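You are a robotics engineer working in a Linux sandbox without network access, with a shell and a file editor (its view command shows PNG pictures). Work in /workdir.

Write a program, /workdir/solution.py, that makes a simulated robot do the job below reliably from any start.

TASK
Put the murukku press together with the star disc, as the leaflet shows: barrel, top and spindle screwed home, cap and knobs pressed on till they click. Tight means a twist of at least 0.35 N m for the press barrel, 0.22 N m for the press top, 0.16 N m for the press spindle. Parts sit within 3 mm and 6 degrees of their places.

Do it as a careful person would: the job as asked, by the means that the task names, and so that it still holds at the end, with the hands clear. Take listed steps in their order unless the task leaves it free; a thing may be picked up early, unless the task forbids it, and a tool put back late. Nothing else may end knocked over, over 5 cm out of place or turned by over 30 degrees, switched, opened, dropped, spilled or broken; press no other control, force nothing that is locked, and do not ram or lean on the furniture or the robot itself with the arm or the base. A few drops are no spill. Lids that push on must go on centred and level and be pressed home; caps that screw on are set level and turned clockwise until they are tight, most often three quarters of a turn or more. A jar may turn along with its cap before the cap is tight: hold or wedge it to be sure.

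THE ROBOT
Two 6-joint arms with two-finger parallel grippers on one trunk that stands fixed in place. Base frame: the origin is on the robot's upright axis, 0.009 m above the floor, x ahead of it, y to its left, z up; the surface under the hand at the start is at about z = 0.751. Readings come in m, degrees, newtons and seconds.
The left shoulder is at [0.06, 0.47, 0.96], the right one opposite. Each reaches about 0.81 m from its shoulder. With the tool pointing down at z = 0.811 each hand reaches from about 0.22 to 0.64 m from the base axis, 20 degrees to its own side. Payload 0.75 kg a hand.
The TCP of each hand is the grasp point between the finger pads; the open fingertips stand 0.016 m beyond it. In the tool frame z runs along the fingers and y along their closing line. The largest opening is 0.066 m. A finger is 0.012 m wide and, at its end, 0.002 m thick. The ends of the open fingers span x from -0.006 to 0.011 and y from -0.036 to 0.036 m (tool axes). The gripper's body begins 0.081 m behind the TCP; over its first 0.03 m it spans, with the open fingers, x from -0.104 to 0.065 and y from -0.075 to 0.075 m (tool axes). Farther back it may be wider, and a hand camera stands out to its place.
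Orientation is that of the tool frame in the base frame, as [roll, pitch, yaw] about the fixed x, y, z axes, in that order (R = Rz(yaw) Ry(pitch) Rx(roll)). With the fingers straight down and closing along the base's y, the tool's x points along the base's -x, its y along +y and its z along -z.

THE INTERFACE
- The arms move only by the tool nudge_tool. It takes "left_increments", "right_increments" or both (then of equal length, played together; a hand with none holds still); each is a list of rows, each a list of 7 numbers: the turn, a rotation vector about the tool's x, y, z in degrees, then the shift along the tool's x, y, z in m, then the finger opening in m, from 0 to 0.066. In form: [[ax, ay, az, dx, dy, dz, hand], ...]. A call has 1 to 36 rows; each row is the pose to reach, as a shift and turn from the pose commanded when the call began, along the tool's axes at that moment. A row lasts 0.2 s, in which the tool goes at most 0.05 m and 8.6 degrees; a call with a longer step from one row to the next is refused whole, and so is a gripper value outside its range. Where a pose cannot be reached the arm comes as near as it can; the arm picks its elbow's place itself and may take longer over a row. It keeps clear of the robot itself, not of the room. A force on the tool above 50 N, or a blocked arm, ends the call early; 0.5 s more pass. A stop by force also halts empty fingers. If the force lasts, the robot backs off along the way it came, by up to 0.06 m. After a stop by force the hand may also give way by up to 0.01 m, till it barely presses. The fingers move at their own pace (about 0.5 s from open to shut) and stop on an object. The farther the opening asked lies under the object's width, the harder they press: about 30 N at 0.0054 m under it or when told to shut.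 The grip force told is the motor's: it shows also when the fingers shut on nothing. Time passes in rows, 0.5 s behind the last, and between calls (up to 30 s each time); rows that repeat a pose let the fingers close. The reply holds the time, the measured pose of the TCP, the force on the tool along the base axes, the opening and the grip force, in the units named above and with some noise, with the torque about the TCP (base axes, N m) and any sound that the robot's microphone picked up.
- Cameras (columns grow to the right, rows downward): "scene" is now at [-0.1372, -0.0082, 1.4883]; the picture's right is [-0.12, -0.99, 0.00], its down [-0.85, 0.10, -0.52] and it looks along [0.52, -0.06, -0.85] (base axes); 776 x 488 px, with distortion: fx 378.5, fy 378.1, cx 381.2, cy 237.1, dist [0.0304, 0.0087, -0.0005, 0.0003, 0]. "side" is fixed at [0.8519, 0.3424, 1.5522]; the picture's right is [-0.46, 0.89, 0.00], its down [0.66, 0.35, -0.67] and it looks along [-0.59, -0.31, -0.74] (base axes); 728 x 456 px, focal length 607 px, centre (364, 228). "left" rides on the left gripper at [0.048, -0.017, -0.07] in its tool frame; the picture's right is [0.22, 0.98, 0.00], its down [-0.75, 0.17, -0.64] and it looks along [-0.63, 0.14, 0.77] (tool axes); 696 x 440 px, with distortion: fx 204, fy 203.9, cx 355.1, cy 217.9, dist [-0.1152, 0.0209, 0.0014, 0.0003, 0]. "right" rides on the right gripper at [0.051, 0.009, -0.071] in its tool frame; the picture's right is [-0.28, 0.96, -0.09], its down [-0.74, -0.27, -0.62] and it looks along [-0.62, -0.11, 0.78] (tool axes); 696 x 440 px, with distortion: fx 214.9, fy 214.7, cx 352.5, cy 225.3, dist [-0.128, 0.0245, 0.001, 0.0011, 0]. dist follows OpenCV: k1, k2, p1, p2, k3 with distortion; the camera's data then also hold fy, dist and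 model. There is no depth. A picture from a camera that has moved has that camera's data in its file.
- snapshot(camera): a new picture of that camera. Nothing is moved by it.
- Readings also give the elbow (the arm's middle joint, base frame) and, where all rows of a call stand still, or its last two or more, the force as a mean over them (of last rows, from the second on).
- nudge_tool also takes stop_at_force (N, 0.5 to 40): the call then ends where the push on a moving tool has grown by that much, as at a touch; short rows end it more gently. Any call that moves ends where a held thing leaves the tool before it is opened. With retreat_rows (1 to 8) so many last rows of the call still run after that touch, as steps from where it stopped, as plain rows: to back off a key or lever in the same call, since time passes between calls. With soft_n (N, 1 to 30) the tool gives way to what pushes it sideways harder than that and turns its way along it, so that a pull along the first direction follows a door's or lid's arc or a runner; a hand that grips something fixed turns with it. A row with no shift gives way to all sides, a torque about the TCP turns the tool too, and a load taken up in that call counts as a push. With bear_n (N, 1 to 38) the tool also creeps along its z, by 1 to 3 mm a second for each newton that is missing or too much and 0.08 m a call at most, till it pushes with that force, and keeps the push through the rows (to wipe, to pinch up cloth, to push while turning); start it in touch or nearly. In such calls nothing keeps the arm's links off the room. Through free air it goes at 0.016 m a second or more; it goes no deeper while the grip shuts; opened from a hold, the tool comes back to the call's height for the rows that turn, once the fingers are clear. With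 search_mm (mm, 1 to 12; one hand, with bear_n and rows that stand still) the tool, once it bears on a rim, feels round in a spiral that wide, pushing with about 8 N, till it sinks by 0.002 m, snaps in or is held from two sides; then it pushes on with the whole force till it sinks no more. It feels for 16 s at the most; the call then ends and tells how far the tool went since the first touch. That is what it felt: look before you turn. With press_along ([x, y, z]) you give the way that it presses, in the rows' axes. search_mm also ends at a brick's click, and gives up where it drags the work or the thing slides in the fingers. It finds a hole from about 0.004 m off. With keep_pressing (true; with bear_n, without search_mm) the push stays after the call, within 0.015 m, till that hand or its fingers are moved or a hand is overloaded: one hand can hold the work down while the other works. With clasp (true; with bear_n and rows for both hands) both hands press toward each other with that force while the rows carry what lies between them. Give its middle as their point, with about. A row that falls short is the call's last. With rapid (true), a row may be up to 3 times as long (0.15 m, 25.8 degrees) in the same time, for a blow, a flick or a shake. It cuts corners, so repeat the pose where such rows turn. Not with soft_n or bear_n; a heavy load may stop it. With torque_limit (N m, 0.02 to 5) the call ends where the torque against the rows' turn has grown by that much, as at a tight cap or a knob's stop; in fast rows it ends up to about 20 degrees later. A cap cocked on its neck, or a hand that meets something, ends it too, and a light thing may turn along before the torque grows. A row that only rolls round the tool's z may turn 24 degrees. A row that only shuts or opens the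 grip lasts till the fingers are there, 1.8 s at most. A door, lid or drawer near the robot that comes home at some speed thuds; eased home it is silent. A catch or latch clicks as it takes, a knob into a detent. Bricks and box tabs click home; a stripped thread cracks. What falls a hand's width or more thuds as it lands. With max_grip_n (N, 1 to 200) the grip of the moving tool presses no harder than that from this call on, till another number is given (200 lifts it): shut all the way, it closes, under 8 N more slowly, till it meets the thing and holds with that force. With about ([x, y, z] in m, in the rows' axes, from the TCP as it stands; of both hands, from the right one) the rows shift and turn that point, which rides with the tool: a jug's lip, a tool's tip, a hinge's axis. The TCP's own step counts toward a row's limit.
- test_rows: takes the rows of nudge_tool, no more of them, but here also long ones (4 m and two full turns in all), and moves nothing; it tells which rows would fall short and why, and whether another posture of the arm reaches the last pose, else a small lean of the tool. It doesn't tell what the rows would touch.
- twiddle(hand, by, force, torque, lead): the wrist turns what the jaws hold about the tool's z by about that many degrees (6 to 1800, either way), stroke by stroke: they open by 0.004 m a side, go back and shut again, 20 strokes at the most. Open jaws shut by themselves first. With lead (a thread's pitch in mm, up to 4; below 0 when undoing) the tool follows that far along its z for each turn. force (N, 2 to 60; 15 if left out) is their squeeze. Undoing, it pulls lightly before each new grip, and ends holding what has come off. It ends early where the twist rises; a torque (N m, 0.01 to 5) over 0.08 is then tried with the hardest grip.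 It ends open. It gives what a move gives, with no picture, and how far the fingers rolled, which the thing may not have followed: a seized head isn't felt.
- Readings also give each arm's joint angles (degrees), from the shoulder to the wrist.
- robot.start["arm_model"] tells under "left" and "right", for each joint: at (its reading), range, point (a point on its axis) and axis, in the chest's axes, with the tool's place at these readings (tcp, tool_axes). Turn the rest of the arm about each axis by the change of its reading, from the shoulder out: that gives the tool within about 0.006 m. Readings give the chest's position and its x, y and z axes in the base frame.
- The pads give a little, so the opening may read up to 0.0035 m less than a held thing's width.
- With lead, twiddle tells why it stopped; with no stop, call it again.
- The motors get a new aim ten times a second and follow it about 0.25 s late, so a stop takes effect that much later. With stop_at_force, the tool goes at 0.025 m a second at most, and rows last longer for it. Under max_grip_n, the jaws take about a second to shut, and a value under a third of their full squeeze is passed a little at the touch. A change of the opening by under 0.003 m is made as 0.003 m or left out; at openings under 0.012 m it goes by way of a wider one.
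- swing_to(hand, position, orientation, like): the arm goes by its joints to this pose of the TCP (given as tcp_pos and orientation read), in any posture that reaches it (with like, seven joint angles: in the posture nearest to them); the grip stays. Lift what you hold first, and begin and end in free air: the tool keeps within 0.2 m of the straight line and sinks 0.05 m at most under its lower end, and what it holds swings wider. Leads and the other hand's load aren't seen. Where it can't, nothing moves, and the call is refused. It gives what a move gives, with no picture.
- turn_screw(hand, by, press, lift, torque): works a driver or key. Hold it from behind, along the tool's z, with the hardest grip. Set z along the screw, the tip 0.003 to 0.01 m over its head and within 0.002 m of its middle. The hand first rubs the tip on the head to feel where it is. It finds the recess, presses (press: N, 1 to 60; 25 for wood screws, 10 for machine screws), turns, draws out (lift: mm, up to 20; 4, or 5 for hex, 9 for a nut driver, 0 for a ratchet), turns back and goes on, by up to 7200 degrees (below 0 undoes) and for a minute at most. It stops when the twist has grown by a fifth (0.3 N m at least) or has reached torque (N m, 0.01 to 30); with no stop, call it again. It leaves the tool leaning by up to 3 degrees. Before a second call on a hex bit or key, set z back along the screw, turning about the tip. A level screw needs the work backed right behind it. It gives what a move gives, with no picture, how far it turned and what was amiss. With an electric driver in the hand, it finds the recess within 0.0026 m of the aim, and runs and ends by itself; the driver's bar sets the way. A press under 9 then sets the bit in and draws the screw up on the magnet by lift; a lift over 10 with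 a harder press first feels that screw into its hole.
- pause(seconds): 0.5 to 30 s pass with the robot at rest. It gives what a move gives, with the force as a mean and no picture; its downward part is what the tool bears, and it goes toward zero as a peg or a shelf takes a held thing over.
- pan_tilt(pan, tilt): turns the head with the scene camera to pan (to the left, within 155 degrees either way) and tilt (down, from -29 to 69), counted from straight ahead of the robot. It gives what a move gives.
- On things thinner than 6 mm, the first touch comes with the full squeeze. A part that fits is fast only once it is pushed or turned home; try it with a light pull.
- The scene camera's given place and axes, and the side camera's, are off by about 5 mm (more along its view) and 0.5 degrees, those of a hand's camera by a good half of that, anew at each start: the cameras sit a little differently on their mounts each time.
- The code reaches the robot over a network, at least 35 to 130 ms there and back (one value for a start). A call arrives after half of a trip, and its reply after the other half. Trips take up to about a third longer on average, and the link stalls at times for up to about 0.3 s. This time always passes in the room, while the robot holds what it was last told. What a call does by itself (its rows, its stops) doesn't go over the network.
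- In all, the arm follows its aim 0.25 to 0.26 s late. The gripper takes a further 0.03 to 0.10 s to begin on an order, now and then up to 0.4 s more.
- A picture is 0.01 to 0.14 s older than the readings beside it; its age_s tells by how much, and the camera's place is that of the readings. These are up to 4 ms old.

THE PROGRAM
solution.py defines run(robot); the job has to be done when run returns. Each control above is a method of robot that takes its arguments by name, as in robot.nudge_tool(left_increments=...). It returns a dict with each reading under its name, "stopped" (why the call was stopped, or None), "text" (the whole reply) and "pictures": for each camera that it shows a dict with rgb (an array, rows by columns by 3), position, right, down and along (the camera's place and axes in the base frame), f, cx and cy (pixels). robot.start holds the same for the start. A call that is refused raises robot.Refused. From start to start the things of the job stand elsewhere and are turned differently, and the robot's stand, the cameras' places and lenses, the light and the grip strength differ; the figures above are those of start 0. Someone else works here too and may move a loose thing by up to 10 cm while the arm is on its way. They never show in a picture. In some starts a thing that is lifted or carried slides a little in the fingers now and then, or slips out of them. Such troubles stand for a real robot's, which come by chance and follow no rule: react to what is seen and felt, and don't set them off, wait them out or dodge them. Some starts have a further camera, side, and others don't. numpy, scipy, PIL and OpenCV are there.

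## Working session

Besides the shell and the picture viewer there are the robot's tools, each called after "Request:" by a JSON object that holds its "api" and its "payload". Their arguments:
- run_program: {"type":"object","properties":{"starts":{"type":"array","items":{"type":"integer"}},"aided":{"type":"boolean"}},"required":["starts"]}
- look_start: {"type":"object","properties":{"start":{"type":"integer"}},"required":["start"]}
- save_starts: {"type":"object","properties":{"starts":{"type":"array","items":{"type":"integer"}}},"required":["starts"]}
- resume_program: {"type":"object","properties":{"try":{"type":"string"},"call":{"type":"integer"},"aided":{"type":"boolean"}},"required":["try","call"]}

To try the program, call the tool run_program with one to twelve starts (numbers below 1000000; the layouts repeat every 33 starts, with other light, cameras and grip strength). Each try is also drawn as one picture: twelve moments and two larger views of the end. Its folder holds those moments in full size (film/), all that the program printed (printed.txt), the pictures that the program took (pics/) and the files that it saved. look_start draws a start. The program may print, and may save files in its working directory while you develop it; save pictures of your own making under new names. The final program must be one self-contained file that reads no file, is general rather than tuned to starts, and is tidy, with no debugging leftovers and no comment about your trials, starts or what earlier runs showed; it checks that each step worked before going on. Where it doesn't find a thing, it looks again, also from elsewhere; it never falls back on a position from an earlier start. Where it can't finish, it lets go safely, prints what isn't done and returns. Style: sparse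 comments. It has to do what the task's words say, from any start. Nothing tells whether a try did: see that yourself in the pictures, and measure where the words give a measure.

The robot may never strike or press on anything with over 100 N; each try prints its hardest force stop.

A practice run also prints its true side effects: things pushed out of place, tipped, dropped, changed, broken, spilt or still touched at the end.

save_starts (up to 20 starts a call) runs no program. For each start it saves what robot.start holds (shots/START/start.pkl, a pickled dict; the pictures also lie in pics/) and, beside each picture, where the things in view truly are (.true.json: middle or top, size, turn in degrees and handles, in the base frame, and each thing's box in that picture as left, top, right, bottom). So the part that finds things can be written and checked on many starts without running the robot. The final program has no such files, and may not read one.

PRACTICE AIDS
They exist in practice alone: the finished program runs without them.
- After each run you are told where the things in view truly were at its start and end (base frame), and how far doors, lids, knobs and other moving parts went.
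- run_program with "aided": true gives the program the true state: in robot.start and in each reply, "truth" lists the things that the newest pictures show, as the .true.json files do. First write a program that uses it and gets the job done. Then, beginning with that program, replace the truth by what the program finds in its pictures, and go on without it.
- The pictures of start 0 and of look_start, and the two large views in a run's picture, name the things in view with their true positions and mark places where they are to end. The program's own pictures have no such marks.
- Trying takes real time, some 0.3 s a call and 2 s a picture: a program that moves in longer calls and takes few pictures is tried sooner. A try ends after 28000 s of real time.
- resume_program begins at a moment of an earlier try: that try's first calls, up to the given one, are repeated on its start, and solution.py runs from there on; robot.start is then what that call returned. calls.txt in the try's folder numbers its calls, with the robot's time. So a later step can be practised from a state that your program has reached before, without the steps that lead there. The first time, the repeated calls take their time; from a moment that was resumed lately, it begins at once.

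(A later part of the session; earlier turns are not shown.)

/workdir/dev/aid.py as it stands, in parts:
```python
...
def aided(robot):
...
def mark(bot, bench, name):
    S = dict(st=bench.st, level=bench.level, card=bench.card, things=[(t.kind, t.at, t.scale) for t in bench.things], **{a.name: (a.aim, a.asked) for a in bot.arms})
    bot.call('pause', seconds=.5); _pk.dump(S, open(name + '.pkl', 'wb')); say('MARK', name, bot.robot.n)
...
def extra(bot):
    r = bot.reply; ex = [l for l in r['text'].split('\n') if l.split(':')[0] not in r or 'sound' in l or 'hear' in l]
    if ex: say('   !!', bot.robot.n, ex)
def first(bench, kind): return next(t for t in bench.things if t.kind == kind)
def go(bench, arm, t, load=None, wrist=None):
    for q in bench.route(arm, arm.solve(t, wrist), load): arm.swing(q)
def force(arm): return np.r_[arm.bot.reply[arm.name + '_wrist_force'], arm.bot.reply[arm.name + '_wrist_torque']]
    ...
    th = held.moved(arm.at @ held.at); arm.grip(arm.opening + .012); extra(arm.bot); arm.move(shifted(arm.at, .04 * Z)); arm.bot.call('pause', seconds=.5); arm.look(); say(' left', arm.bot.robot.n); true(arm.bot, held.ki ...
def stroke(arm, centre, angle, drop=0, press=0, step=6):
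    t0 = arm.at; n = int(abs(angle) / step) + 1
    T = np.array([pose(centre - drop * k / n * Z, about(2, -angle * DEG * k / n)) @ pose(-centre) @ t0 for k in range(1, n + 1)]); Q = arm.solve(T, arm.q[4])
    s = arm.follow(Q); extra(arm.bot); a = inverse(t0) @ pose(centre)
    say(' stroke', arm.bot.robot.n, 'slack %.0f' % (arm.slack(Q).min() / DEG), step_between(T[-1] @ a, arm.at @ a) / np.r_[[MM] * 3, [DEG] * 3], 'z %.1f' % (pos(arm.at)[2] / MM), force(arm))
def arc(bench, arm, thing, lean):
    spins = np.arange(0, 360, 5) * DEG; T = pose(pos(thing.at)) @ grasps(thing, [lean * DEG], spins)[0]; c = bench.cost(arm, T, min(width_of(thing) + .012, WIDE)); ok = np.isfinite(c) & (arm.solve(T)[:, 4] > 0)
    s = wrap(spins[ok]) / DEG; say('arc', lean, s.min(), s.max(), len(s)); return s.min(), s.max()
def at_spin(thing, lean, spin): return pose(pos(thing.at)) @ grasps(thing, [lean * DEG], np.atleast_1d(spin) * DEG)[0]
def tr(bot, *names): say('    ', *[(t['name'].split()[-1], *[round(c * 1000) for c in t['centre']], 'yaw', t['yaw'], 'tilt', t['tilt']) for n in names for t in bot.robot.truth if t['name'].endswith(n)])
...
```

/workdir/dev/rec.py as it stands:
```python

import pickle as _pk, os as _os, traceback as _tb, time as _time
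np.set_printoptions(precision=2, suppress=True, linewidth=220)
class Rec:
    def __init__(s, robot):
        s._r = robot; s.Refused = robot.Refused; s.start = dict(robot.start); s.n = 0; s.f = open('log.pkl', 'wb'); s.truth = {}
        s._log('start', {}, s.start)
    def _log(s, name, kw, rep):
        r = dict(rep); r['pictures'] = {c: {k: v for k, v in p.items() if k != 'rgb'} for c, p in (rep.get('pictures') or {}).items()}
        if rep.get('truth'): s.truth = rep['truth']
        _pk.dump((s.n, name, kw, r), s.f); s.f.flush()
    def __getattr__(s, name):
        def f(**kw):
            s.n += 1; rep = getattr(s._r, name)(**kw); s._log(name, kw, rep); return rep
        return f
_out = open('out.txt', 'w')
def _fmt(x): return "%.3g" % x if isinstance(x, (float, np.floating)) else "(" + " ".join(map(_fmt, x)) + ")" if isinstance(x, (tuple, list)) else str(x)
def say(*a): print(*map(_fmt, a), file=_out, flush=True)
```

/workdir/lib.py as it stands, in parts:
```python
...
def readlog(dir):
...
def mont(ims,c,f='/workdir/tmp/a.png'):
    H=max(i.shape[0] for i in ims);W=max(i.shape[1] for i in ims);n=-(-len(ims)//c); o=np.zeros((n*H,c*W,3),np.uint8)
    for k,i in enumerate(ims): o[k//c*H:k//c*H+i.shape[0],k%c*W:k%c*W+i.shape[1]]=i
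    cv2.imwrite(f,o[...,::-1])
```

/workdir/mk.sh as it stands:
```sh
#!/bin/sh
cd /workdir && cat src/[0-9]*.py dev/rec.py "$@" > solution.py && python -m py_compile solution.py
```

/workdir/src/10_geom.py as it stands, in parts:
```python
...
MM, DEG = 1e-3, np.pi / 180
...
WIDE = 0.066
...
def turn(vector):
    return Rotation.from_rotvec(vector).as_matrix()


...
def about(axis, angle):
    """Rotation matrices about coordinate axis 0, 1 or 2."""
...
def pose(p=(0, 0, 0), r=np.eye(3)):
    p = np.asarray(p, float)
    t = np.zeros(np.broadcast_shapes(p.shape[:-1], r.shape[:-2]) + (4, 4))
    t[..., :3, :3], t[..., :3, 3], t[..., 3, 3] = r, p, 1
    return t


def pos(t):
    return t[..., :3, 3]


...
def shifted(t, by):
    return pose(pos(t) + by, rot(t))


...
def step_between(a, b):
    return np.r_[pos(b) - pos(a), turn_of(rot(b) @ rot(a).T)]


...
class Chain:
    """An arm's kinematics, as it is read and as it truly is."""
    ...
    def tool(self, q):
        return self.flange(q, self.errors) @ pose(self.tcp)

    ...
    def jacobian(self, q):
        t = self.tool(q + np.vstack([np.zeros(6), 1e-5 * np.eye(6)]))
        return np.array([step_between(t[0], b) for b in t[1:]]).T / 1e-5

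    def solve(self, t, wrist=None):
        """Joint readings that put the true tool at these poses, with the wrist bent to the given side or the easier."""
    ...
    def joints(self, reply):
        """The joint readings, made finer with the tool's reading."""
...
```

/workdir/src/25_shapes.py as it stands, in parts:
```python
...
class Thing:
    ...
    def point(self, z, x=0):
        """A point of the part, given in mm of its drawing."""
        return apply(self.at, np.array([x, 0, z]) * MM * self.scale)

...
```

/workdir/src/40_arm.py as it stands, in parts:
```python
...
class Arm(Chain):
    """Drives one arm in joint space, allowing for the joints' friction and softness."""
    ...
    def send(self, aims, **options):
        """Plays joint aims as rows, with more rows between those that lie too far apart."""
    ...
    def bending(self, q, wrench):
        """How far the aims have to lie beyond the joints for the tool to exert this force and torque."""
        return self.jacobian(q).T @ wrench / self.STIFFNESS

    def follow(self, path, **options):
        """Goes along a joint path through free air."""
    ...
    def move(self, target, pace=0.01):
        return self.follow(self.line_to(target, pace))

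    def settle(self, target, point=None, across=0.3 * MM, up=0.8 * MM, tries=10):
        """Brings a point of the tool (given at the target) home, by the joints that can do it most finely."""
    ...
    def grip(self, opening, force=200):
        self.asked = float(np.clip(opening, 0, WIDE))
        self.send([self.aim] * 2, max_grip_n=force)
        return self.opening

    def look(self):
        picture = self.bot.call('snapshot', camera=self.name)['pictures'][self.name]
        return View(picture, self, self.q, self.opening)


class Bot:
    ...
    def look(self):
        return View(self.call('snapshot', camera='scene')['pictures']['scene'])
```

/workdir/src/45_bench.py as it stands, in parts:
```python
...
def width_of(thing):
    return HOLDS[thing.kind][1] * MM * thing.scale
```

```bash
cd /workdir && cat > tmp/g1.py <<'E'
from lib import *
L=readlog('runs/009_start0'); ch=Chain(L[0][3],'right')
Q=np.array([ch.joints(l[3]) for l in L]); P=np.array([l[3]['right_tcp_pos'] for l in L]); F=np.array([np.r_[l[3]['right_wrist_force'],l[3]['right_wrist_torque']] for l in L])
print(Q[3]/DEG)
for a,b,n in ((3,33,'roll'),(110,140,'y'),(190,215,'z'),(270,295,'x'),(330,355,'q5'),(364,394,'swing')):
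    print(n)
    for i in range(a,b): print(i,(Q[i]-Q[a])/DEG,(P[i]-P[a])/MM, F[i][[0,1,2,5]])
E
python -m tmp.g1
```

```text
[-0.47 17.16 82.75  0.11 80.53 -0.39]
roll
3 [0. 0. 0. 0. 0. 0.] [0. 0. 0.] [-10.3   -1.3   -2.3   -0.02]
4 [ 0.03  0.34 -0.36 -0.09 -0.03  0.02] [ 1.8 -0.1 -0.8] [-11.    -0.1   -2.7    0.07]
5 [ 0.14  0.34 -0.38 -0.08 -0.17  0.13] [ 2.4  0.8 -0.7] [-8.3  -0.5  -0.5  -0.02]
6 [ 0.14  0.34 -0.38 -0.08 -0.23  0.13] [ 2.6  0.8 -0.7] [-4.6  -0.1   0.2   0.01]
7 [ 0.12  0.32 -0.39 -0.09 -0.36  0.12] [ 3.1  0.6 -0.5] [-4.6 -1.6  0.5  0. ]
8 [ 0.12  0.33 -0.4  -0.09 -0.37  0.12] [ 3.2  0.6 -0.5] [-1.2   0.    3.2  -0.01]
9 [ 0.13  0.45 -0.41 -0.09 -0.38  0.52] [ 3.3  0.7 -1.4] [-8.2   0.   -2.    0.02]
10 [ 0.13  0.45 -0.41 -0.09 -0.38  0.52] [ 3.3  0.7 -1.4] [-7.6  -0.7  -0.9   0.03]
11 [ 0.13  0.45 -0.41 -0.09 -0.38  0.52] [ 3.3  0.7 -1.4] [-7.5  -0.8  -0.4   0.01]
12 [ 0.13  0.44 -0.39 -0.09 -0.37  0.82] [ 3.2  0.7 -1.4] [-7.8  -0.9  -1.8   0.01]
13 [ 0.12  0.44 -0.39 -0.09 -0.37  1.02] [ 3.2  0.6 -1.4] [-7.2  -1.1   0.3   0.02]
14 [ 0.14  0.43 -0.4  -0.1  -0.37  1.03] [ 3.2  0.7 -1.3] [-0.9  -0.9   2.5   0.02]
15 [ 0.15  0.46 -0.43 -0.1  -0.49  1.03] [ 3.8  0.8 -1.3] [ 0.4  -0.2   1.6   0.04]
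16 [ 0.15  0.47 -0.43 -0.1  -0.49  1.03] [ 3.8  0.8 -1.4] [-1.5   0.3   2.1   0.06]
17 [ 0.17  0.47 -0.43 -0.11 -0.49  1.49] [ 3.8  0.9 -1.4] [-4.5  -0.7   0.1   0.01]
18 [ 0.17  0.47 -0.43 -0.11 -0.49  1.49] [ 3.8  0.9 -1.4] [-5.2   0.2  -0.3   0.04]
19 [ 0.17  0.47 -0.43 -0.11 -0.49  1.49] [ 3.8  0.9 -1.4] [-4.4 -2.  -0.1  0. ]
20 [ 0.17  0.47 -0.43 -0.11 -0.49  1.49] [ 3.8  0.9 -1.4] [-1.6  -0.4   1.7   0.01]
21 [ 0.17  0.47 -0.43 -0.11 -0.49  1.49] [ 3.8  0.9 -1.4] [-1.9  -0.5   1.4   0.02]
22 [ 0.17  0.47 -0.43 -0.09 -0.49  1.94] [ 3.8  1.  -1.4] [-5.3  -0.9   0.5   0.03]
23 [ 0.17  0.47 -0.43 -0.09 -0.49  1.94] [ 3.8  1.  -1.4] [-5.5  -0.3   0.1  -0.01]
24 [ 0.17  0.47 -0.43 -0.09 -0.49  1.94] [ 3.8  1.  -1.4] [-4.    0.2   0.1   0.01]
25 [ 0.28  0.53 -0.36 -0.09 -0.46  2.05] [ 3.4  1.8 -2.2] [-10.     0.2   -1.9    0.04]
26 [ 0.33  0.51 -0.36 -0.09 -0.65  2.52] [ 4.   2.2 -2.1] [0.9  0.7  2.3  0.01]
27 [ 0.33  0.53 -0.38 -0.09 -0.66  2.52] [ 4.2  2.2 -2.1] [2.7  0.3  3.9  0.01]
28 [ 0.33  0.53 -0.38 -0.09 -0.66  2.52] [ 4.2  2.2 -2.1] [-0.3  -0.3   2.3  -0.01]
29 [ 0.33  0.53 -0.38 -0.09 -0.66  2.52] [ 4.2  2.2 -2.1] [-0.3   0.2   1.2   0.01]
30 [ 0.33  0.52 -0.38 -0.09 -0.56  2.92] [ 3.8  2.2 -2.1] [-5.7  -0.1  -0.6   0.04]
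31 [ 0.33  0.53 -0.39 -0.09 -0.57  2.92] [ 3.9  2.2 -2.1] [-4.7  -0.6  -0.2   0.04]
32 [ 0.33  0.53 -0.39 -0.09 -0.57  2.92] [ 3.9  2.2 -2.1] [-3.9   0.4  -0.8   0.02]
y
110 [0. 0. 0. 0. 0. 0.] [0. 0. 0.] [-1.7  -0.4   1.5   0.02]
111 [0. 0. 0. 0. 0. 0.] [0. 0. 0.] [-2.4  -0.1   1.5   0.02]
112 [ 0.01  0.   -0.    0.   -0.    0.01] [0.  0.1 0. ] [-4.2   0.   -0.5  -0.01]
113 [ 0.01 -0.01  0.01  0.    0.01  0.01] [-0.1  0.1  0. ] [-9.9 -0.6 -2.2  0. ]
114 [ 0.11  0.02 -0.02  0.01  0.02  0.1 ] [ 0.   0.9 -0.1] [-7.8   0.1   0.2  -0.02]
115 [ 0.11  0.01 -0.    0.01  0.03  0.1 ] [-0.1  0.9 -0.1] [-9.1   0.   -1.9   0.01]
116 [ 0.11  0.02 -0.02  0.01  0.02  0.1 ] [ 0.   0.9 -0.1] [-9.1  -0.5  -2.1   0.04]
117 [ 0.11  0.02 -0.02  0.01  0.02  0.1 ] [ 0.   0.9 -0.1] [-8.8   0.5  -2.4   0.02]
118 [ 0.11  0.02 -0.02  0.01  0.02  0.1 ] [ 0.   0.9 -0.1] [-8.2   0.1  -1.4   0.04]
119 [ 0.24  0.02 -0.    0.01  0.03  0.27] [-0.1  1.9 -0.1] [-4.2  -0.5   0.8   0.05]
120 [ 0.24  0.02 -0.    0.01  0.03  0.27] [-0.1  1.9 -0.1] [-4.2 -0.7 -0.2  0. ]
121 [ 0.39  0.05 -0.03 -0.02  0.01  0.4 ] [ 0.1  3.  -0.2] [-6.2  -0.3  -1.5   0.03]
122 [ 0.41  0.05 -0.03 -0.02  0.01  0.4 ] [ 0.1  3.1 -0.2] [-3.2   0.5   0.8   0.03]
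123 [ 0.41  0.05 -0.03 -0.02  0.01  0.4 ] [ 0.1  3.1 -0.2] [-3.7 -0.4 -0.1  0. ]
124 [ 0.41  0.05 -0.03 -0.02  0.01  0.4 ] [ 0.1  3.1 -0.2] [-4.2  -0.1  -0.3   0.02]
125 [ 0.41  0.05 -0.03 -0.02  0.01  0.4 ] [ 0.1  3.1 -0.2] [-4.5  -0.9   0.5  -0.01]
126 [ 0.41  0.05 -0.03 -0.02  0.01  0.4 ] [ 0.1  3.1 -0.2] [-9.8   0.1  -1.8   0.05]
127 [ 0.41  0.05 -0.03 -0.02  0.01  0.4 ] [ 0.1  3.1 -0.2] [-9.2  -0.6  -2.    0.01]
128 [ 0.41  0.05 -0.03 -0.02  0.01  0.4 ] [ 0.1  3.1 -0.2] [-8.7  -0.4  -2.    0.03]
129 [ 0.47  0.03 -0.02 -0.03  0.03  0.49] [ 0.   3.5 -0.1] [-10.3   -0.5   -2.     0.03]
130 [ 0.47  0.03 -0.02 -0.03  0.03  0.49] [ 0.   3.5 -0.1] [-9.7  -0.3  -2.3   0.02]
131 [ 0.59  0.02 -0.03 -0.02  0.03  0.6 ] [0.  4.5 0. ] [-9.2  -0.7  -1.4   0.01]
132 [ 0.59  0.02 -0.03 -0.02  0.03  0.6 ] [0.  4.5 0. ] [-9.8   1.3  -2.5   0.01]
133 [ 0.7   0.03 -0.02 -0.03 -0.01  0.7 ] [ 0.1  5.3 -0.1] [-11.4   -1.3   -3.2    0.04]
134 [ 0.68  0.02 -0.03  0.01 -0.01  0.69] [0.1 5.3 0. ] [-4.3  0.1  0.2  0. ]
135 [ 0.68  0.02 -0.03  0.01 -0.01  0.69] [0.1 5.3 0. ] [-3.6  0.4  0.8  0. ]
136 [ 0.68  0.02 -0.03  0.01 -0.01  0.69] [0.1 5.3 0. ] [-5.3  -0.5   0.    0.01]
137 [ 0.68  0.02 -0.03  0.01 -0.01  0.69] [0.1 5.3 0. ] [-4.4  -1.1   0.7   0.01]
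138 [ 0.68  0.02 -0.03  0.01 -0.01  0.69] [0.1 5.3 0. ] [-9.7  -0.8  -2.3  -0.02]
139 [ 0.68  0.02 -0.03  0.01 -0.01  0.69] [0.1 5.3 0. ] [-10.2   -1.2   -1.8    0.01]
z
190 [0. 0. 0. 0. 0. 0.] [0. 0. 0.] [-1.  -1.8  3.1  0. ]
191 [ 0.03  0.01 -0.02  0.01 -0.01  0.01] [0.1 0.3 0. ] [ 0.2  -0.5   3.6   0.02]
192 [ 0.02  0.   -0.02 -0.01 -0.2   0.01] [0.8 0.2 0.1] [ 3.3  -0.1   4.1  -0.01]
193 [ 0.07  0.12 -0.03 -0.   -0.22  0.04] [ 0.9  0.6 -0.8] [-1.5  -0.8   2.4   0.02]
194 [ 0.11  0.16 -0.05 -0.   -0.27  0.11] [ 1.2  0.9 -1. ] [ 0.8  -0.8   3.8   0.04]
195 [ 0.11  0.2  -0.05 -0.   -0.3   0.11] [ 1.3  0.9 -1.3] [ 0.1  -1.1   4.3   0.02]
196 [ 0.11  0.2  -0.02 -0.01 -0.4   0.11] [ 1.5  0.9 -1.4] [ 0.9   0.1   3.6  -0.01]
197 [ 0.11  0.21  0.14 -0.   -0.47  0.11] [ 1.   0.9 -2.4] [2.9 0.4 4.  0. ]
198 [ 0.11  0.21  0.14 -0.   -0.47  0.11] [ 1.   0.9 -2.4] [ 2.8   0.2   3.8  -0.07]
199 [ 0.11  0.21  0.14 -0.   -0.47  0.11] [ 1.   0.9 -2.4] [1.9  0.1  4.6  0.02]
200 [ 0.11  0.24  0.12 -0.   -0.49  0.11] [ 1.2  0.9 -2.5] [0.  0.6 3.9 0. ]
201 [ 0.11  0.25  0.12 -0.   -0.49  0.11] [ 1.2  0.9 -2.6] [1.   0.   3.9  0.02]
202 [ 0.11  0.19  0.29 -0.   -0.6   0.11] [ 0.8  0.9 -3. ] [ 2.5   0.5   3.8  -0.01]
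203 [ 0.11  0.2   0.3  -0.   -0.6   0.11] [ 0.8  0.9 -3.1] [ 3.4   0.2   4.5  -0.03]
204 [ 0.11  0.21  0.61  0.   -0.81  0.11] [ 0.1  0.9 -4.8] [ 3.3   0.2   4.6  -0.03]
205 [ 0.11  0.22  0.62  0.   -0.81  0.11] [ 0.1  0.9 -4.9] [-0.2  -0.5   2.8  -0.01]
206 [ 0.11  0.22  0.62  0.   -0.81  0.11] [ 0.1  0.9 -4.9] [-0.4 -0.7  1.8  0. ]
207 [ 0.11  0.21  0.65  0.   -0.86  0.11] [ 0.1  0.9 -5. ] [-4.9  -0.4   0.3  -0.04]
208 [ 0.11  0.22  0.64  0.   -0.84  0.11] [ 0.1  0.9 -5. ] [-4.7  -0.3   0.8   0.03]
209 [ 0.11  0.24  0.61  0.   -0.86  0.11] [ 0.3  0.9 -5. ] [2.2  0.   4.1  0.03]
210 [ 0.11  0.24  0.61  0.   -0.86  0.11] [ 0.3  0.9 -5. ] [ 1.9   0.5   3.5  -0.01]
211 [ 0.12  0.29  0.63  0.02 -0.85  0.11] [ 0.2  1.  -5.5] [-4.1   0.5   2.1  -0.02]
212 [ 0.12  0.3   0.63  0.02 -0.86  0.11] [ 0.2  1.  -5.6] [-3.3   0.7   0.8  -0.01]
213 [ 0.12  0.33  0.62  0.02 -0.85  0.11] [ 0.2  1.  -5.7] [-4.4  -0.5   0.8  -0.01]
214 [ 0.12  0.33  0.62  0.02 -0.85  0.11] [ 0.2  1.  -5.7] [-4.6  -0.7   0.3  -0.01]
x
270 [0. 0. 0. 0. 0. 0.] [0. 0. 0.] [12.8   0.1   0.5  -0.03]
271 [0. 0. 0. 0. 0. 0.] [0. 0. 0.] [13.2  -0.1  -0.1   0.01]
272 [0. 0. 0. 0. 0. 0.] [0. 0. 0.] [12.8   0.5   0.9   0.02]
273 [ 0.01 -0.17  0.23  0.01 -0.04  0.  ] [-1.   0.1  0.1] [11.1   0.6   0.6   0.01]
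274 [ 0.01 -0.18  0.25  0.01 -0.03  0.  ] [-1.1  0.1  0.1] [12.5   0.3   1.6   0.01]
275 [ 0.01 -0.18  0.25  0.01 -0.03  0.  ] [-1.1  0.1  0.1] [12.6  1.1  0.8  0. ]
276 [ 0.01 -0.18  0.25  0.01 -0.03  0.  ] [-1.1  0.1  0.1] [12.7   0.6   0.9  -0.06]
277 [ 0.01 -0.18  0.25  0.01 -0.03  0.  ] [-1.1  0.1  0.1] [12.7   0.3   1.4  -0.01]
278 [ 0.01 -0.18  0.25  0.01 -0.03  0.  ] [-1.1  0.1  0.1] [12.8   0.2   2.1  -0.01]
279 [ 0.01 -0.18  0.25  0.01 -0.03  0.  ] [-1.1  0.1  0.1] [12.6   0.1   1.8   0.04]
280 [ 0.05 -0.32  0.61  0.01 -0.27  0.02] [-2.   0.3 -0.7] [13.   -0.2   0.3   0.02]
281 [ 0.1  -0.54  0.82  0.01 -0.23  0.1 ] [-3.2  0.6 -0.1] [11.9  -0.1   0.6   0.03]
282 [ 0.1  -0.59  0.85  0.   -0.27  0.1 ] [-3.2  0.6  0.1] [12.    1.    0.7   0.01]
283 [ 0.11 -0.59  0.85  0.01 -0.27  0.11] [-3.2  0.7  0.1] [11.    0.4  -0.8   0.04]
284 [ 0.11 -0.6   0.84  0.01 -0.26  0.11] [-3.2  0.7  0.2] [11.1  -0.1   0.1  -0.02]
285 [ 0.11 -0.6   0.84  0.01 -0.26  0.11] [-3.2  0.7  0.2] [11.4  0.3 -0.1  0. ]
286 [ 0.12 -0.76  1.01  0.01 -0.28  0.11] [-3.9  0.7  0.6] [12.5   1.3   1.    0.01]
287 [ 0.12 -0.76  1.01  0.01 -0.28  0.11] [-3.9  0.7  0.6] [11.3   0.7  -0.7  -0.03]
288 [ 0.12 -0.76  1.01  0.01 -0.28  0.11] [-3.9  0.7  0.6] [10.8   0.4  -0.2  -0.01]
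289 [ 0.12 -0.76  1.03  0.01 -0.28  0.11] [-4.   0.7  0.5] [12.    0.8   0.9  -0.02]
290 [ 0.12 -0.75  1.03  0.01 -0.29  0.11] [-4.   0.7  0.4] [12.2   0.1   1.3  -0.02]
291 [ 0.12 -0.75  1.03  0.01 -0.29  0.11] [-4.   0.7  0.4] [12.2   0.6   1.5  -0.03]
292 [ 0.1  -0.93  1.18  0.05 -0.31  0.09] [-4.6  0.7  1. ] [12.6   1.8   0.9  -0.02]
293 [ 0.16 -1.05  1.45  0.   -0.39  0.13] [-5.7  0.9  0.5] [13.4   0.1   1.8   0.02]
294 [ 0.16 -1.06  1.48  0.   -0.43  0.13] [-5.7  0.9  0.4] [10.   0.3  1.   0. ]
q5
330 [0. 0. 0. 0. 0. 0.] [0. 0. 0.] [ 6.5   0.9  -2.3   0.02]
331 [ 0.   -0.01  0.04  0.11  0.5   0.04] [-2.   0.3  0. ] [ 6.2   0.9  -2.3  -0.03]
332 [-0.   -0.01  0.04  0.12  0.54  0.03] [-2.1  0.3  0. ] [ 5.8   1.9  -1.9  -0.04]
333 [-0.   -0.01  0.04  0.12  0.54  0.03] [-2.1  0.3  0. ] [ 6.9   0.4  -2.6  -0.01]
334 [-0.   -0.01  0.04  0.12  0.54  0.03] [-2.1  0.3  0. ] [ 5.5   0.2  -2.3   0.01]
335 [-0.   -0.01  0.04  0.12  0.54  0.03] [-2.1  0.3  0. ] [ 6.    0.5  -2.9   0.01]
336 [-0.   -0.01  0.04  0.12  0.54  0.03] [-2.1  0.3  0. ] [ 5.4 -0.1 -2.4  0. ]
337 [ 0.03 -0.02  0.06  0.23  1.02  0.04] [-3.9  0.8  0.1] [ 5.2  -0.8  -3.5   0.01]
338 [ 0.03 -0.03  0.06  0.23  1.03  0.04] [-3.9  0.8  0.2] [ 4.5   0.4  -2.1   0.02]
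339 [ 0.03 -0.03  0.06  0.23  1.03  0.04] [-3.9  0.8  0.2] [ 6.3   0.5  -3.1   0.03]
340 [ 0.03 -0.03  0.06  0.23  1.03  0.04] [-3.9  0.8  0.2] [ 5.6   0.3  -2.1   0.02]
341 [ 0.03 -0.03  0.06  0.23  1.03  0.04] [-3.9  0.8  0.2] [ 5.8 -0.4 -3.2  0. ]
342 [ 0.05 -0.04  0.05  0.33  1.59  0.03] [-5.8  1.2  0.5] [ 6.3   0.   -2.6   0.03]
343 [ 0.05 -0.04  0.05  0.33  1.59  0.03] [-5.8  1.2  0.5] [ 5.5  0.2 -3.   0. ]
344 [ 0.05 -0.05  0.06  0.33  1.59  0.03] [-5.9  1.2  0.5] [ 7.5   0.3  -1.2  -0.02]
345 [ 0.05 -0.05  0.06  0.33  1.59  0.03] [-5.9  1.2  0.5] [ 8.2   0.1  -1.    0.03]
346 [ 0.04 -0.06  0.08  0.34  1.6   0.03] [-6.   1.2  0.5] [ 9.5  0.4 -1.4  0. ]
347 [ 0.04 -0.08  0.09  0.44  2.01  0.07] [-7.5  1.5  0.7] [ 8.8   0.4  -1.1   0.04]
348 [ 0.04 -0.06  0.07  0.45  2.1   0.07] [-7.7  1.5  0.7] [ 9.4  -0.4  -1.9   0.01]
349 [ 0.04 -0.06  0.07  0.45  2.1   0.07] [-7.7  1.5  0.7] [ 7.2  -0.1  -1.1   0.02]
350 [ 0.04 -0.06  0.07  0.45  2.1   0.07] [-7.7  1.5  0.7] [ 8.4  -0.5  -0.5  -0.03]
351 [ 0.04 -0.08  0.1   0.45  2.11  0.07] [-7.9  1.5  0.7] [ 5.6   0.7  -3.5  -0.02]
352 [ 0.04 -0.08  0.1   0.45  2.11  0.07] [-7.9  1.5  0.7] [ 8.1   0.2  -0.6  -0.04]
353 [-0.02 -0.14  0.25  0.52  2.15 -0.02] [-8.8  1.3  0.4] [ 6.6   1.   -1.8   0.03]
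354 [-0.02 -0.14  0.25  0.52  2.15 -0.02] [-8.8  1.3  0.4] [ 7.4   0.8  -1.6   0.03]
swing
364 [0. 0. 0. 0. 0. 0.] [0. 0. 0.] [11.7   0.2   1.2   0.01]
365 [ 0.01  0.08  0.05  0.06 -0.08 -0.  ] [ 0.   0.3 -0.8] [-0.4 -1.   3.   0. ]
366 [ 0.01  0.09  0.06  0.06 -0.09 -0.  ] [ 0.   0.3 -0.9] [-0.4 -0.2  3.3  0. ]
367 [ 0.01  0.09  0.06  0.06 -0.09 -0.  ] [ 0.   0.3 -0.9] [-0.9   0.    2.7  -0.02]
368 [ 0.01  0.09  0.06  0.06 -0.09 -0.  ] [ 0.   0.3 -0.9] [ 0.5   1.2   2.8  -0.01]
369 [ 0.03  0.13  0.08  0.03 -0.12 -0.24] [ 0.   0.3 -1.3] [-1.8  -0.8   0.8  -0.03]
370 [ 0.05  0.21  0.04  0.03 -0.11 -0.23] [ 0.1  0.4 -1.7] [-1.8  -0.3   1.4  -0.01]
371 [ 0.05  0.21  0.04  0.03 -0.11 -0.23] [ 0.1  0.4 -1.7] [-0.9  -0.7   2.   -0.02]
372 [ 0.05  0.21  0.04  0.03 -0.11 -0.23] [ 0.1  0.4 -1.7] [-2.6  -0.9   1.3  -0.02]
373 [ 0.05  0.21  0.04  0.03 -0.11 -0.23] [ 0.1  0.4 -1.7] [-2.8   0.1   1.1  -0.03]
374 [ 0.05  0.26  0.03  0.06  0.06 -0.38] [-0.4  0.5 -1.9] [-4.   -1.    0.4  -0.06]
375 [ 0.05  0.26  0.03  0.06  0.06 -0.38] [-0.4  0.5 -1.9] [-3.5  -0.6   0.5  -0.04]
376 [ 0.21  0.24  0.05  0.05  0.08 -0.35] [-0.6  1.6 -1.8] [-1.7  -0.7   2.7  -0.03]
377 [ 0.25  0.24  0.04  0.03  0.08 -0.43] [-0.6  1.8 -1.8] [-0.3   0.2   2.8  -0.06]
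378 [ 0.27  0.24  0.04 -0.    0.08 -0.42] [-0.6  1.8 -1.8] [-0.5 -1.4  2.6  0. ]
379 [ 0.27  0.24  0.04 -0.    0.08 -0.42] [-0.6  1.8 -1.8] [-0.6   0.3   1.7  -0.04]
380 [ 0.31  0.22  0.06 -0.05  0.04 -0.94] [-0.6  1.9 -1.8] [ 0.4  -1.1   2.7  -0.01]
381 [ 0.31  0.22  0.06 -0.05  0.04 -0.94] [-0.6  1.9 -1.8] [-1.   -0.3   2.9  -0.05]
382 [ 0.31  0.22  0.06 -0.05  0.04 -0.94] [-0.6  1.9 -1.8] [-0.1  -1.5   3.5  -0.03]
383 [ 0.5   0.2   0.11 -0.05  0.06 -0.94] [-1.   3.2 -1.9] [-1.6   0.3   1.9  -0.02]
384 [ 0.5   0.2   0.11 -0.05  0.06 -0.94] [-1.   3.2 -1.9] [-0.4  -0.9   2.2  -0.04]
385 [ 0.56  0.21  0.11 -0.13  0.06 -1.01] [-1.   3.4 -1.9] [-0.7  -0.6   2.5  -0.06]
386 [ 0.56  0.21  0.11 -0.13  0.06 -1.01] [-1.   3.4 -1.9] [ 0.3 -0.6  2.9  0. ]
387 [ 0.56  0.21  0.11 -0.13  0.06 -1.01] [-1.   3.4 -1.9] [ 0.   -0.1   2.    0.01]
388 [ 0.56  0.21  0.11 -0.13  0.06 -1.01] [-1.   3.4 -1.9] [-1.2   0.    2.6  -0.04]
389 [ 0.73  0.22  0.1  -0.22  0.05 -1.42] [-1.   4.2 -2. ] [-1.2  -0.3   2.7  -0.02]
390 [ 0.73  0.22  0.1  -0.22  0.05 -1.51] [-1.   4.2 -2. ] [-0.1  -0.5   1.8  -0.04]
391 [ 0.73  0.22  0.1  -0.22  0.05 -1.51] [-1.   4.2 -2. ] [-1.5  -1.6   2.   -0.02]
392 [ 0.76  0.22  0.1  -0.23  0.05 -1.5 ] [-1.   4.4 -2. ] [-0.6  -0.8   2.2  -0.03]
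393 [ 0.76  0.22  0.1  -0.23  0.05 -1.5 ] [-1.   4.4 -2. ] [-0.8  -0.1   2.6   0.01]
```

```bash
cd /workdir && cat plot.py; cat > tmp/g1.py <<'E'
from lib import *
from plot import plot
L=readlog('runs/009_start0'); ch=Chain(L[0][3],'right')
Q=np.array([ch.joints(l[3]) for l in L]); P=np.array([l[3]['right_tcp_pos'] for l in L]); F=np.array([np.r_[l[3]['right_wrist_force'],l[3]['right_wrist_torque']] for l in L])
tau=np.array([-ch.jacobian(q).T@f for q,f in zip(Q,F)])
kw=L[3][2]; T=pose(kw['position'],Rotation.from_euler('xyz',kw['orientation'],degrees=True).as_matrix()); C=[T]*4
for l in L[4:365]:
    r=np.array(l[2]['right_increments'][-1]); a=np.array(l[2].get('about',[0,0,0.])); T=T@pose(a)@pose(r[3:6],turn(r[:3]*DEG))@pose(-a); C.append(T)
A=ch.solve(np.array(C),1); n=len(A)
E=(Q[:n]+tau[:n]/Arm.STIFFNESS-A)/DEG
np.savez('tmp/g1.npz',Q=Q[:n],tau=tau[:n],A=A,C=np.array(C))
im=np.full((6*150,1500,3),255,np.uint8)
for j in range(6):
    for s,c in (((A-Q[:n])[:,j]/DEG,(255,0,0)),(tau[:n,j]/Arm.STIFFNESS[j]/DEG,(0,0,255))):
        cv2.polylines(im,[np.int32(np.c_[np.arange(n)*4,j*150+75-s*70])],False,c)
    cv2.line(im,(0,j*150+75),(1500,j*150+75),(0,0,0))
for k in (83,163,243,304): cv2.line(im,(k*4,0),(k*4,900),(0,160,0))
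mont([im],1)
E
python -m tmp.g1
```

```text
import cv2,numpy as np
COL=[(200,0,0),(0,0,220),(0,150,0),(0,150,200),(180,0,180),(0,0,0)]
def panel(series,title='',w=380,h=230):
    im=np.full((h,w,3),255,np.uint8)
    X=np.concatenate([np.ravel(s[0]) for s in series]);Y=np.concatenate([np.ravel(s[1]) for s in series])
    x0,x1,y0,y1=np.nanmin(X),np.nanmax(X)+1e-9,np.nanmin(Y),np.nanmax(Y)+1e-9
    f=lambda x,y:(int(40+(x-x0)/(x1-x0)*(w-50)),int(h-20-(y-y0)/(y1-y0)*(h-40)))
    for k in range(5):
        x=x0+(x1-x0)*k/4;y=y0+(y1-y0)*k/4
        cv2.line(im,f(x,y0),f(x,y1),(225,)*3);cv2.line(im,f(x0,y),f(x1,y),(225,)*3)
        cv2.putText(im,'%.3g'%x,(f(x,y0)[0]-15,h-5),0,.33,(0,0,0));cv2.putText(im,'%.3g'%y,(0,f(x0,y)[1]+3),0,.33,(0,0,0))
    for s,c in zip(series,COL*5):
        P=[f(x,y) for x,y in zip(np.ravel(s[0]),np.ravel(s[1])) if np.isfinite(x+y)]
        for p in P: cv2.circle(im,p,1,c,-1)
        if len(s)>2: cv2.polylines(im,[np.array(P)],False,c)
    cv2.putText(im,title,(45,12),0,.45,(0,0,0));return im
def save(ps,c,f='/workdir/tmp/a.png'):
    ps=ps+[ps[0]*0+255]*(-len(ps)%c); cv2.imwrite(f,np.vstack([np.hstack(ps[i:i+c]) for i in range(0,len(ps),c)]))Traceback (most recent call last):
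  File "<frozen runpy>", line 203, in _run_module_as_main
  File "<frozen runpy>", line 88, in _run_code
  File "/workdir/tmp/g1.py", line 2, in <module>
    from plot import plot
ImportError: cannot import name 'plot' from 'plot' (/workdir/plot.py)
```

View /workdir/tmp/a.png

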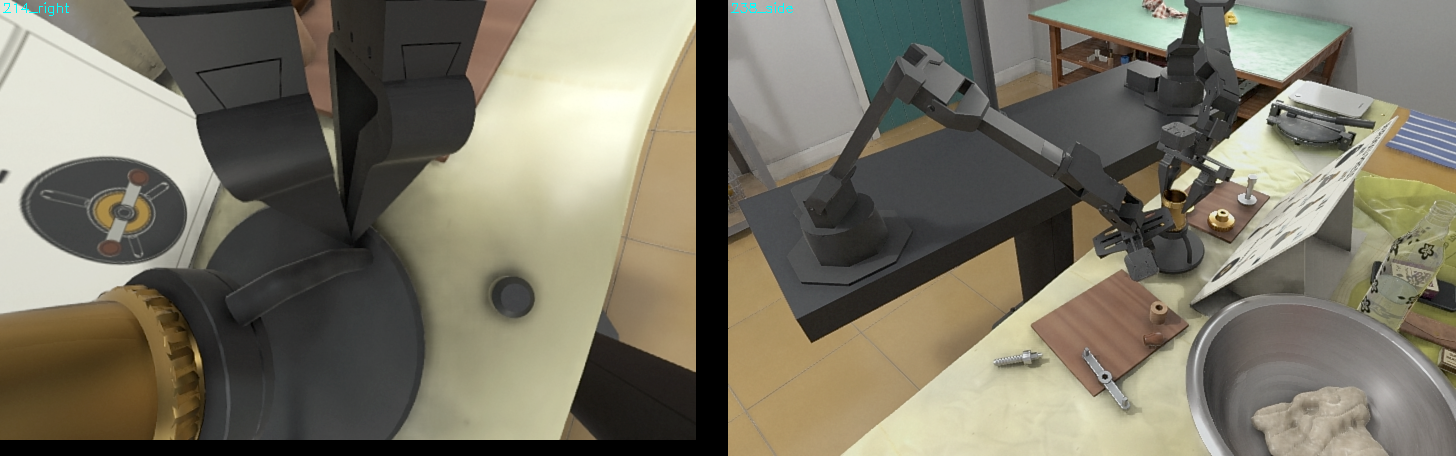

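```bash
cd /workdir && sed -i '/from plot/d' tmp/g1.py && python -m tmp.g1
```

```text
Traceback (most recent call last):
  File "/workdir/tmp/g1.py", line 5, in <module>
    kw=L[3][2]; T=pose(kw['position'],Rotation.from_euler('xyz',kw['orientation'],degrees=True).as_matrix()); C=[T]*4
                       ~~^^^^^^^^^^^^
KeyError: 'position'
```

View /workdir/tmp/a.png

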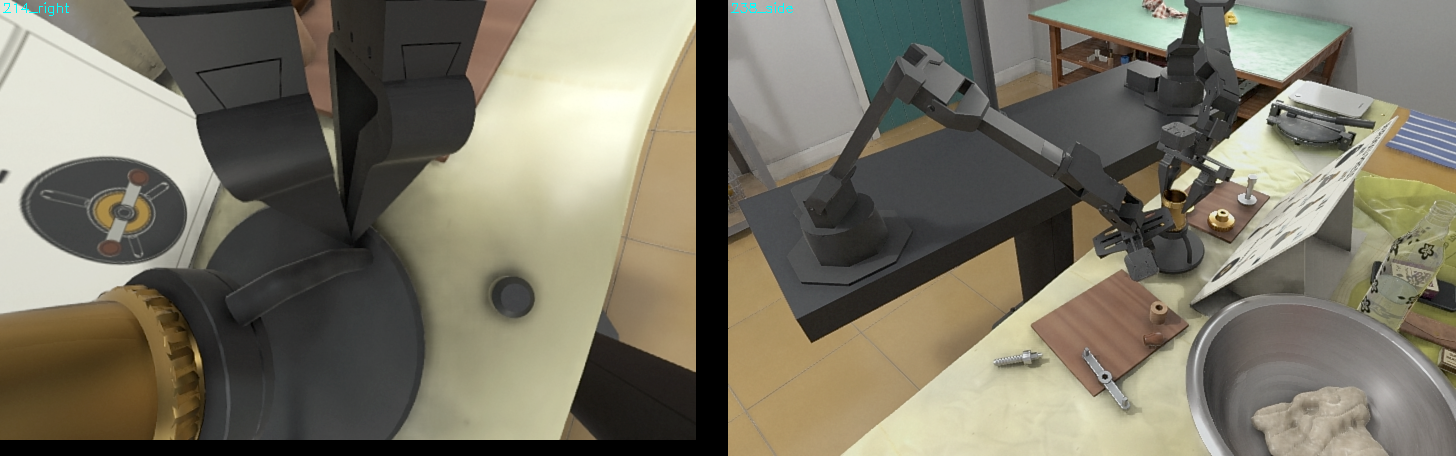

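```bash
cd /workdir && sed -i "s/^kw=L\[3\].*/T=ch.nominal(Q[0]); C=[T]/; s/for l in L\[4:365\]:/for l in L[1:365]:/; s/r=np.array(l\[2\]\['right_increments'\]\[-1\])/r=np.array(l[2].get('right_increments',[[0.]*7])[-1])/" tmp/g1.py && python -m tmp.g1
```

```text
(no output)
```

View /workdir/tmp/a.png

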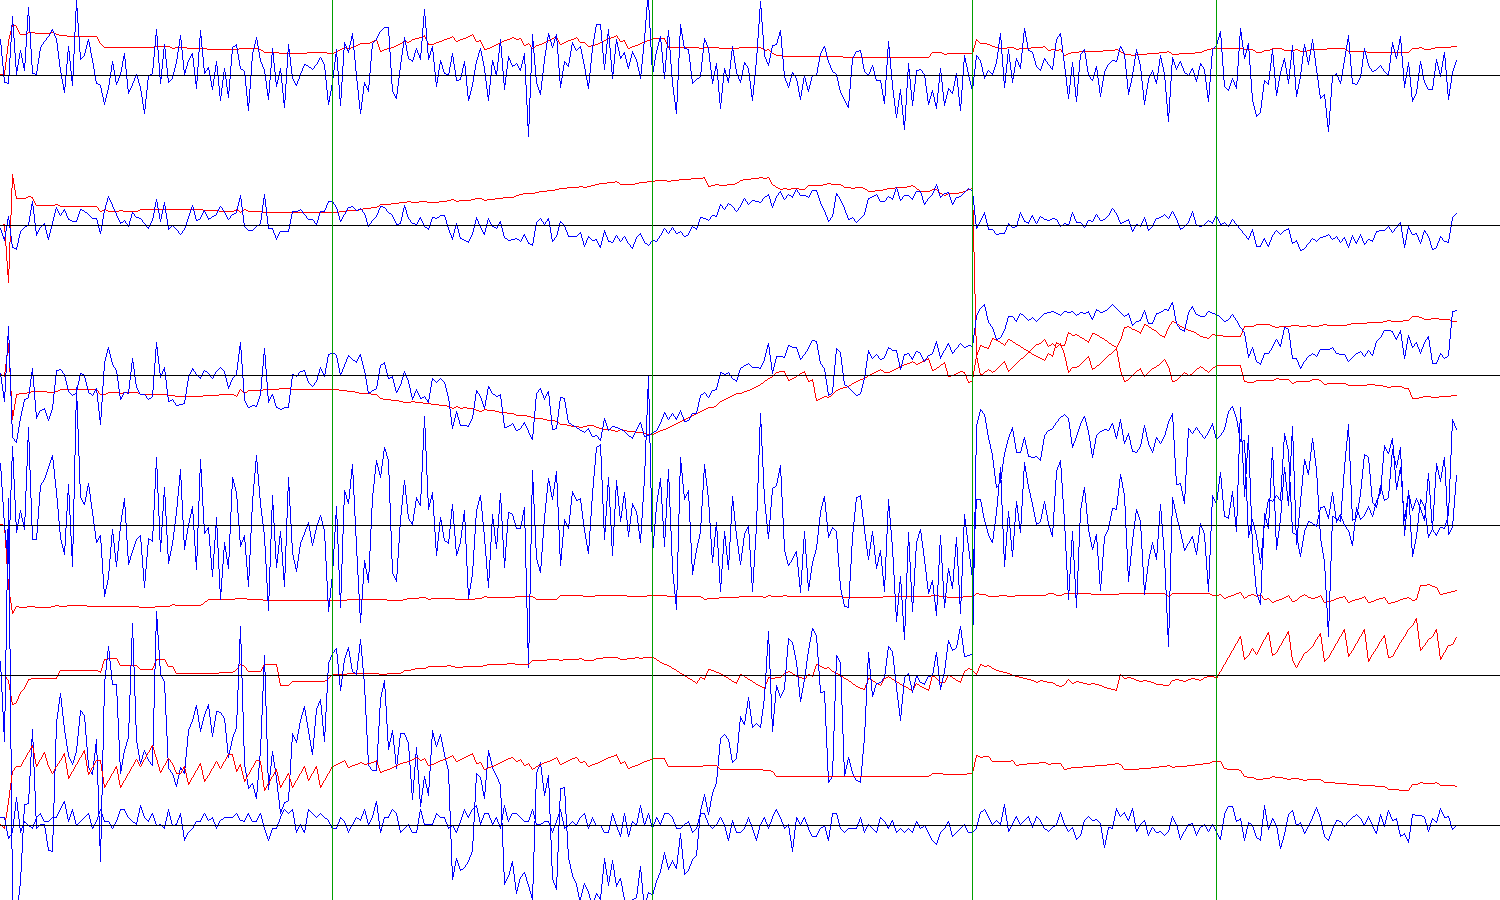

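```bash
cd /workdir && cp runs/015_start2/top.pkl tmp/resume.pkl && tail -1 runs/015_start2/calls.txt && python - <<'E'
s=open('dev/aid.py').read()
s=s.replace("def stroke(arm, centre, angle, drop=0, press=0, step=6):","def stroke(arm, centre, angle, drop=0, step=6, **kw):").replace("s = arm.follow(Q); extra(arm.bot); a =","s = arm.follow(Q, **kw); extra(arm.bot); a =").replace("'z %.1f' % (pos(arm.at)[2] / MM), force(arm))","'z %.1f' % (pos(arm.at)[2] / MM), force(arm), s); return s")
s+='''
def screw(bench, arm, th, lean, pitch, n, grip=10):
    bot = arm.bot; lo, hi = arc(bench, arm, th, lean); lo += 10; hi -= 10; o = min(width_of(th) + .012, WIDE); arm.grip(o)
    t = at_spin(th, lean, hi)[0]; go(bench, arm, shifted(t, .03 * Z)); arm.move(t)
    for k in range(n):
        t = at_spin(th, lean, hi)[0]; arm.settle(t, across=MM, up=1.5 * MM, tries=4); arm.grip(0, grip); say(k, 'grip', arm.opening); t0 = arm.at
        s = stroke(arm, pos(th.at), hi - lo, pitch * (hi - lo) / 360, 4, torque_limit=.08); tr(bot, th.kind, 'stand')
        th.at = shifted(th.at, -pitch * (hi - lo) / 360 * Z)
        if s: return
        arm.grip(o); arm.follow(arm.solve(at_spin(th, lean, np.linspace(lo, hi, 24)), 1))
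def tighten(arm, th, n):
    bot = arm.bot; arm.grip(0); a0, q0, t0 = arm.aim, arm.q, arm.at
    for k in range(1, n + 1):
        T = pose(pos(th.at), about(2, -2 * k * DEG)) @ pose(-pos(th.at)) @ t0
        arm.send([a0 - q0 + arm.solve(T, 1) + arm.bending(q0, np.r_[0, 0, 0, 0, 0, -min(.1 * k, .4)])] * 4)
        extra(bot); say(k, step_between(t0, arm.at) / U, force(arm)); tr(bot, th.kind, 'stand')
    arm.grip(arm.opening + .012); arm.follow([arm.q]); arm.move(shifted(arm.at, .04 * Z))
'''
open('dev/aid.py','w').write(s)
E
cat > dev/e7.py <<'E'
def run(robot):
    robot, bot, bench = aided(robot); barrel = first(bench, 'barrel'); top = first(bench, 'top'); top.at = pose(barrel.point(69.5)); arm = bot.arms[0]
    screw(bench, arm, top, 20, .002, 12); tighten(arm, top, 6); top.at = pose(barrel.point(62.7)); arm.look(); go(bench, arm, arm.tool(arm.park)); mark(bot, bench, 'top2')
E
./mk.sh dev/aid.py dev/e7.py
```

```text
299 409.5 s pause
```

Request:
{"api": "resume_program", "payload": {"try": "015_start2", "call": 299, "aided": true}}

```text
start 2: the program ran to its end; ended at 631 s after 82 calls; force stops 0; side effects: none; picture: runs/016_start2/film.png
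truly, at the start (base frame, m): press stand middle [0.43, 0.033, 0.804], turned -79.0 degrees; star disc middle [0.346, 0.22, 0.786], turned -72.0 degrees; press piston middle [0.436, 0.278, 0.811], turned 55.0 degrees; cross handle middle [0.559, -0.28, 0.786], turned -8.0 degrees; press barrel middle [0.373, 0.413, 0.793], turned 32.0 degrees; press top middle [0.445, 0.168, 0.791], turned -19.0 degrees; press spindle middle [0.437, -0.359, 0.776], turned 157.0 degrees; spindle cap middle [0.344, -0.042, 0.772], turned 151.0 degrees; wooden knob middle [0.33, 0.07, 0.778], turned 172.0 degrees; wooden knob middle [0.561, -0.172, 0.786], turned -122.0 degrees; pinhole disc middle [0.334, 0.288, 0.786], turned -80.0 degrees; disc board middle [0.393, 0.225, 0.776], turned -80.0 degrees; ribbon disc middle [0.359, 0.145, 0.786], turned -80.0 degrees; murukku leaflet middle [0.607, 0.163, 0.899], turned -81.0 degrees; spindle board middle [0.483, -0.198, 0.785], turned -92.0 degrees
truly, at the end (base frame, m): press stand middle [0.419, 0.026, 0.804], turned -96.0 degrees; press piston middle [0.419, 0.027, 0.867], turned -27.0 degrees; cross handle middle [0.559, -0.28, 0.786], turned -8.0 degrees; press barrel middle [0.419, 0.026, 0.869], turned -162.0 degrees; press top middle [0.419, 0.026, 0.916], turned -86.0 degrees; press spindle middle [0.437, -0.359, 0.776], turned 157.0 degrees; spindle cap middle [0.344, -0.042, 0.772], turned 151.0 degrees; wooden knob middle [0.33, 0.07, 0.778], turned 172.0 degrees; wooden knob middle [0.561, -0.172, 0.786], turned -122.0 degrees; press lever middle [0.396, 0.69, 0.834], turned to -0.0 degrees (shut 0.0, open 140.0); press plate middle [0.361, 0.685, 0.8], turned to -0.0 degrees (shut 0.0, open 112.0); puri press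 middle [0.36, 0.686, 0.8], turned -83.0 degrees; pinhole disc middle [0.334, 0.288, 0.786], turned -80.0 degrees; disc board middle [0.393, 0.225, 0.776], turned -80.0 degrees
truly, parts that move: press lever turns from 0 (shut) to 140 (open) degrees: -0 at the start, -0 to -0 on the way, -0 at the end; press plate turns from 0 (shut) to 112 (open) degrees: -0 at the start, -0 to -0 on the way, -0 at the end
```

```bash
cd /workdir && cat runs/016*/out.txt
```

```text
arc 20 -140 35 36
0 grip 0.0252
 stroke 10 slack 12 [ 1.34  1.08 -0.11 -0.24  0.18  0.41] z 933.4 [-12.5   12.8    0.8   -0.21  -0.43   0.15] None
     (top 419 27 916 yaw -108 tilt 0) (stand 419 27 804 yaw -96 tilt 0)
1 grip 0.0253
 stroke 19 slack 14 [-1.21 -1.49 -0.34 -0.34  0.46  0.24] z 933.2 [-15.9   11.4    0.8   -0.14  -0.3    0.14] None
     (top 419 27 916 yaw -130 tilt 0) (stand 419 27 804 yaw -96 tilt 0)
2 grip 0.0252
 stroke 25 slack 14 [-0.64 -2.01 -0.15 -0.57  0.3   0.25] z 933.3 [-14.6   11.9    2.6   -0.17  -0.32   0.18] None
     (top 419 27 916 yaw -131 tilt 0) (stand 419 27 804 yaw -96 tilt 0)
3 grip 0.0252
 stroke 34 slack 13 [-0.7  -1.68 -0.01 -0.66  0.36  0.61] z 933.2 [-12.5   14.     3.     0.06  -0.16   0.13] None
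     (top 419 27 916 yaw -134 tilt 0) (stand 419 27 804 yaw -96 tilt 0)
4 grip 0.0236
 stroke 43 slack 13 [-1.4  -0.51  0.12 -0.68  0.78  0.71] z 933.2 [-6.    7.9   8.   -0.19 -0.25  0.15] None
     (top 419 27 915 yaw -151 tilt 0) (stand 419 27 804 yaw -96 tilt 0)
5 grip 0.0252
 stroke 52 slack 13 [-0.78 -0.53 -0.07 -0.58  0.6   0.97] z 932.9 [-13.     6.3   12.7   -0.13  -0.39   0.16] None
     (top 419 27 915 yaw -166 tilt 0) (stand 419 27 804 yaw -96 tilt 0)
6 grip 0.033
 stroke 61 slack 12 [-4.23 -7.38 -0.24 -1.95  0.85  1.05] z 933.0 [-13.7   21.1   19.8    0.06  -0.31   0.24] None
     (top 419 26 915 yaw -165 tilt 0) (stand 419 26 804 yaw -96 tilt 0)
7 grip 0.0261
 stroke 69 slack 12 [ -6.38  -0.51   0.75   1.33   0.86 124.52] z 933.7 [-7.5  10.6  -6.4  -0.31 -0.06 -0.13] stopped in row 9 (left hand): the torque grew by the amount asked; the commanded pose is now the measured one
     (top 419 26 916 yaw -76 tilt 0) (stand 419 26 804 yaw -96 tilt 0)
1 [ 0.33 -0.42 -0.08  0.34 -0.06 -1.8 ] [  6.8  -10.8    6.8    0.01   0.09   0.14]
     (top 419 26 916 yaw -77 tilt 0) (stand 419 26 804 yaw -96 tilt 0)
2 [ 0.44 -0.74 -0.34  0.67 -0.24 -3.9 ] [ 8.   -9.2   7.   -0.12  0.13  0.16]
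     (top 419 26 916 yaw -79 tilt 0) (stand 419 26 804 yaw -96 tilt 0)
3 [ 0.46 -0.47 -0.29  0.71 -0.39 -6.46] [ 5.1  -4.6   5.5  -0.3   0.11  0.12]
     (top 419 26 916 yaw -82 tilt 0) (stand 419 26 804 yaw -96 tilt 0)
4 [ 0.68 -0.99 -0.15  1.06 -0.62 -9.11] [ 8.2  -9.    7.1  -0.08  0.22  0.15]
     (top 419 25 916 yaw -84 tilt 0) (stand 419 26 804 yaw -96 tilt 0)
5 [  0.52  -0.29  -0.32   0.94  -0.54 -11.41] [ 8.   -9.3   7.1  -0.13  0.23  0.1 ]
     (top 419 26 916 yaw -86 tilt 0) (stand 419 26 804 yaw -96 tilt 0)
6 [  0.63  -0.3   -0.28   1.04  -0.67 -13.14] [ 6.1  -5.5   5.9  -0.23  0.15  0.15]
     (top 419 26 916 yaw -88 tilt 0) (stand 419 26 804 yaw -96 tilt 0)
MARK top2 82
```

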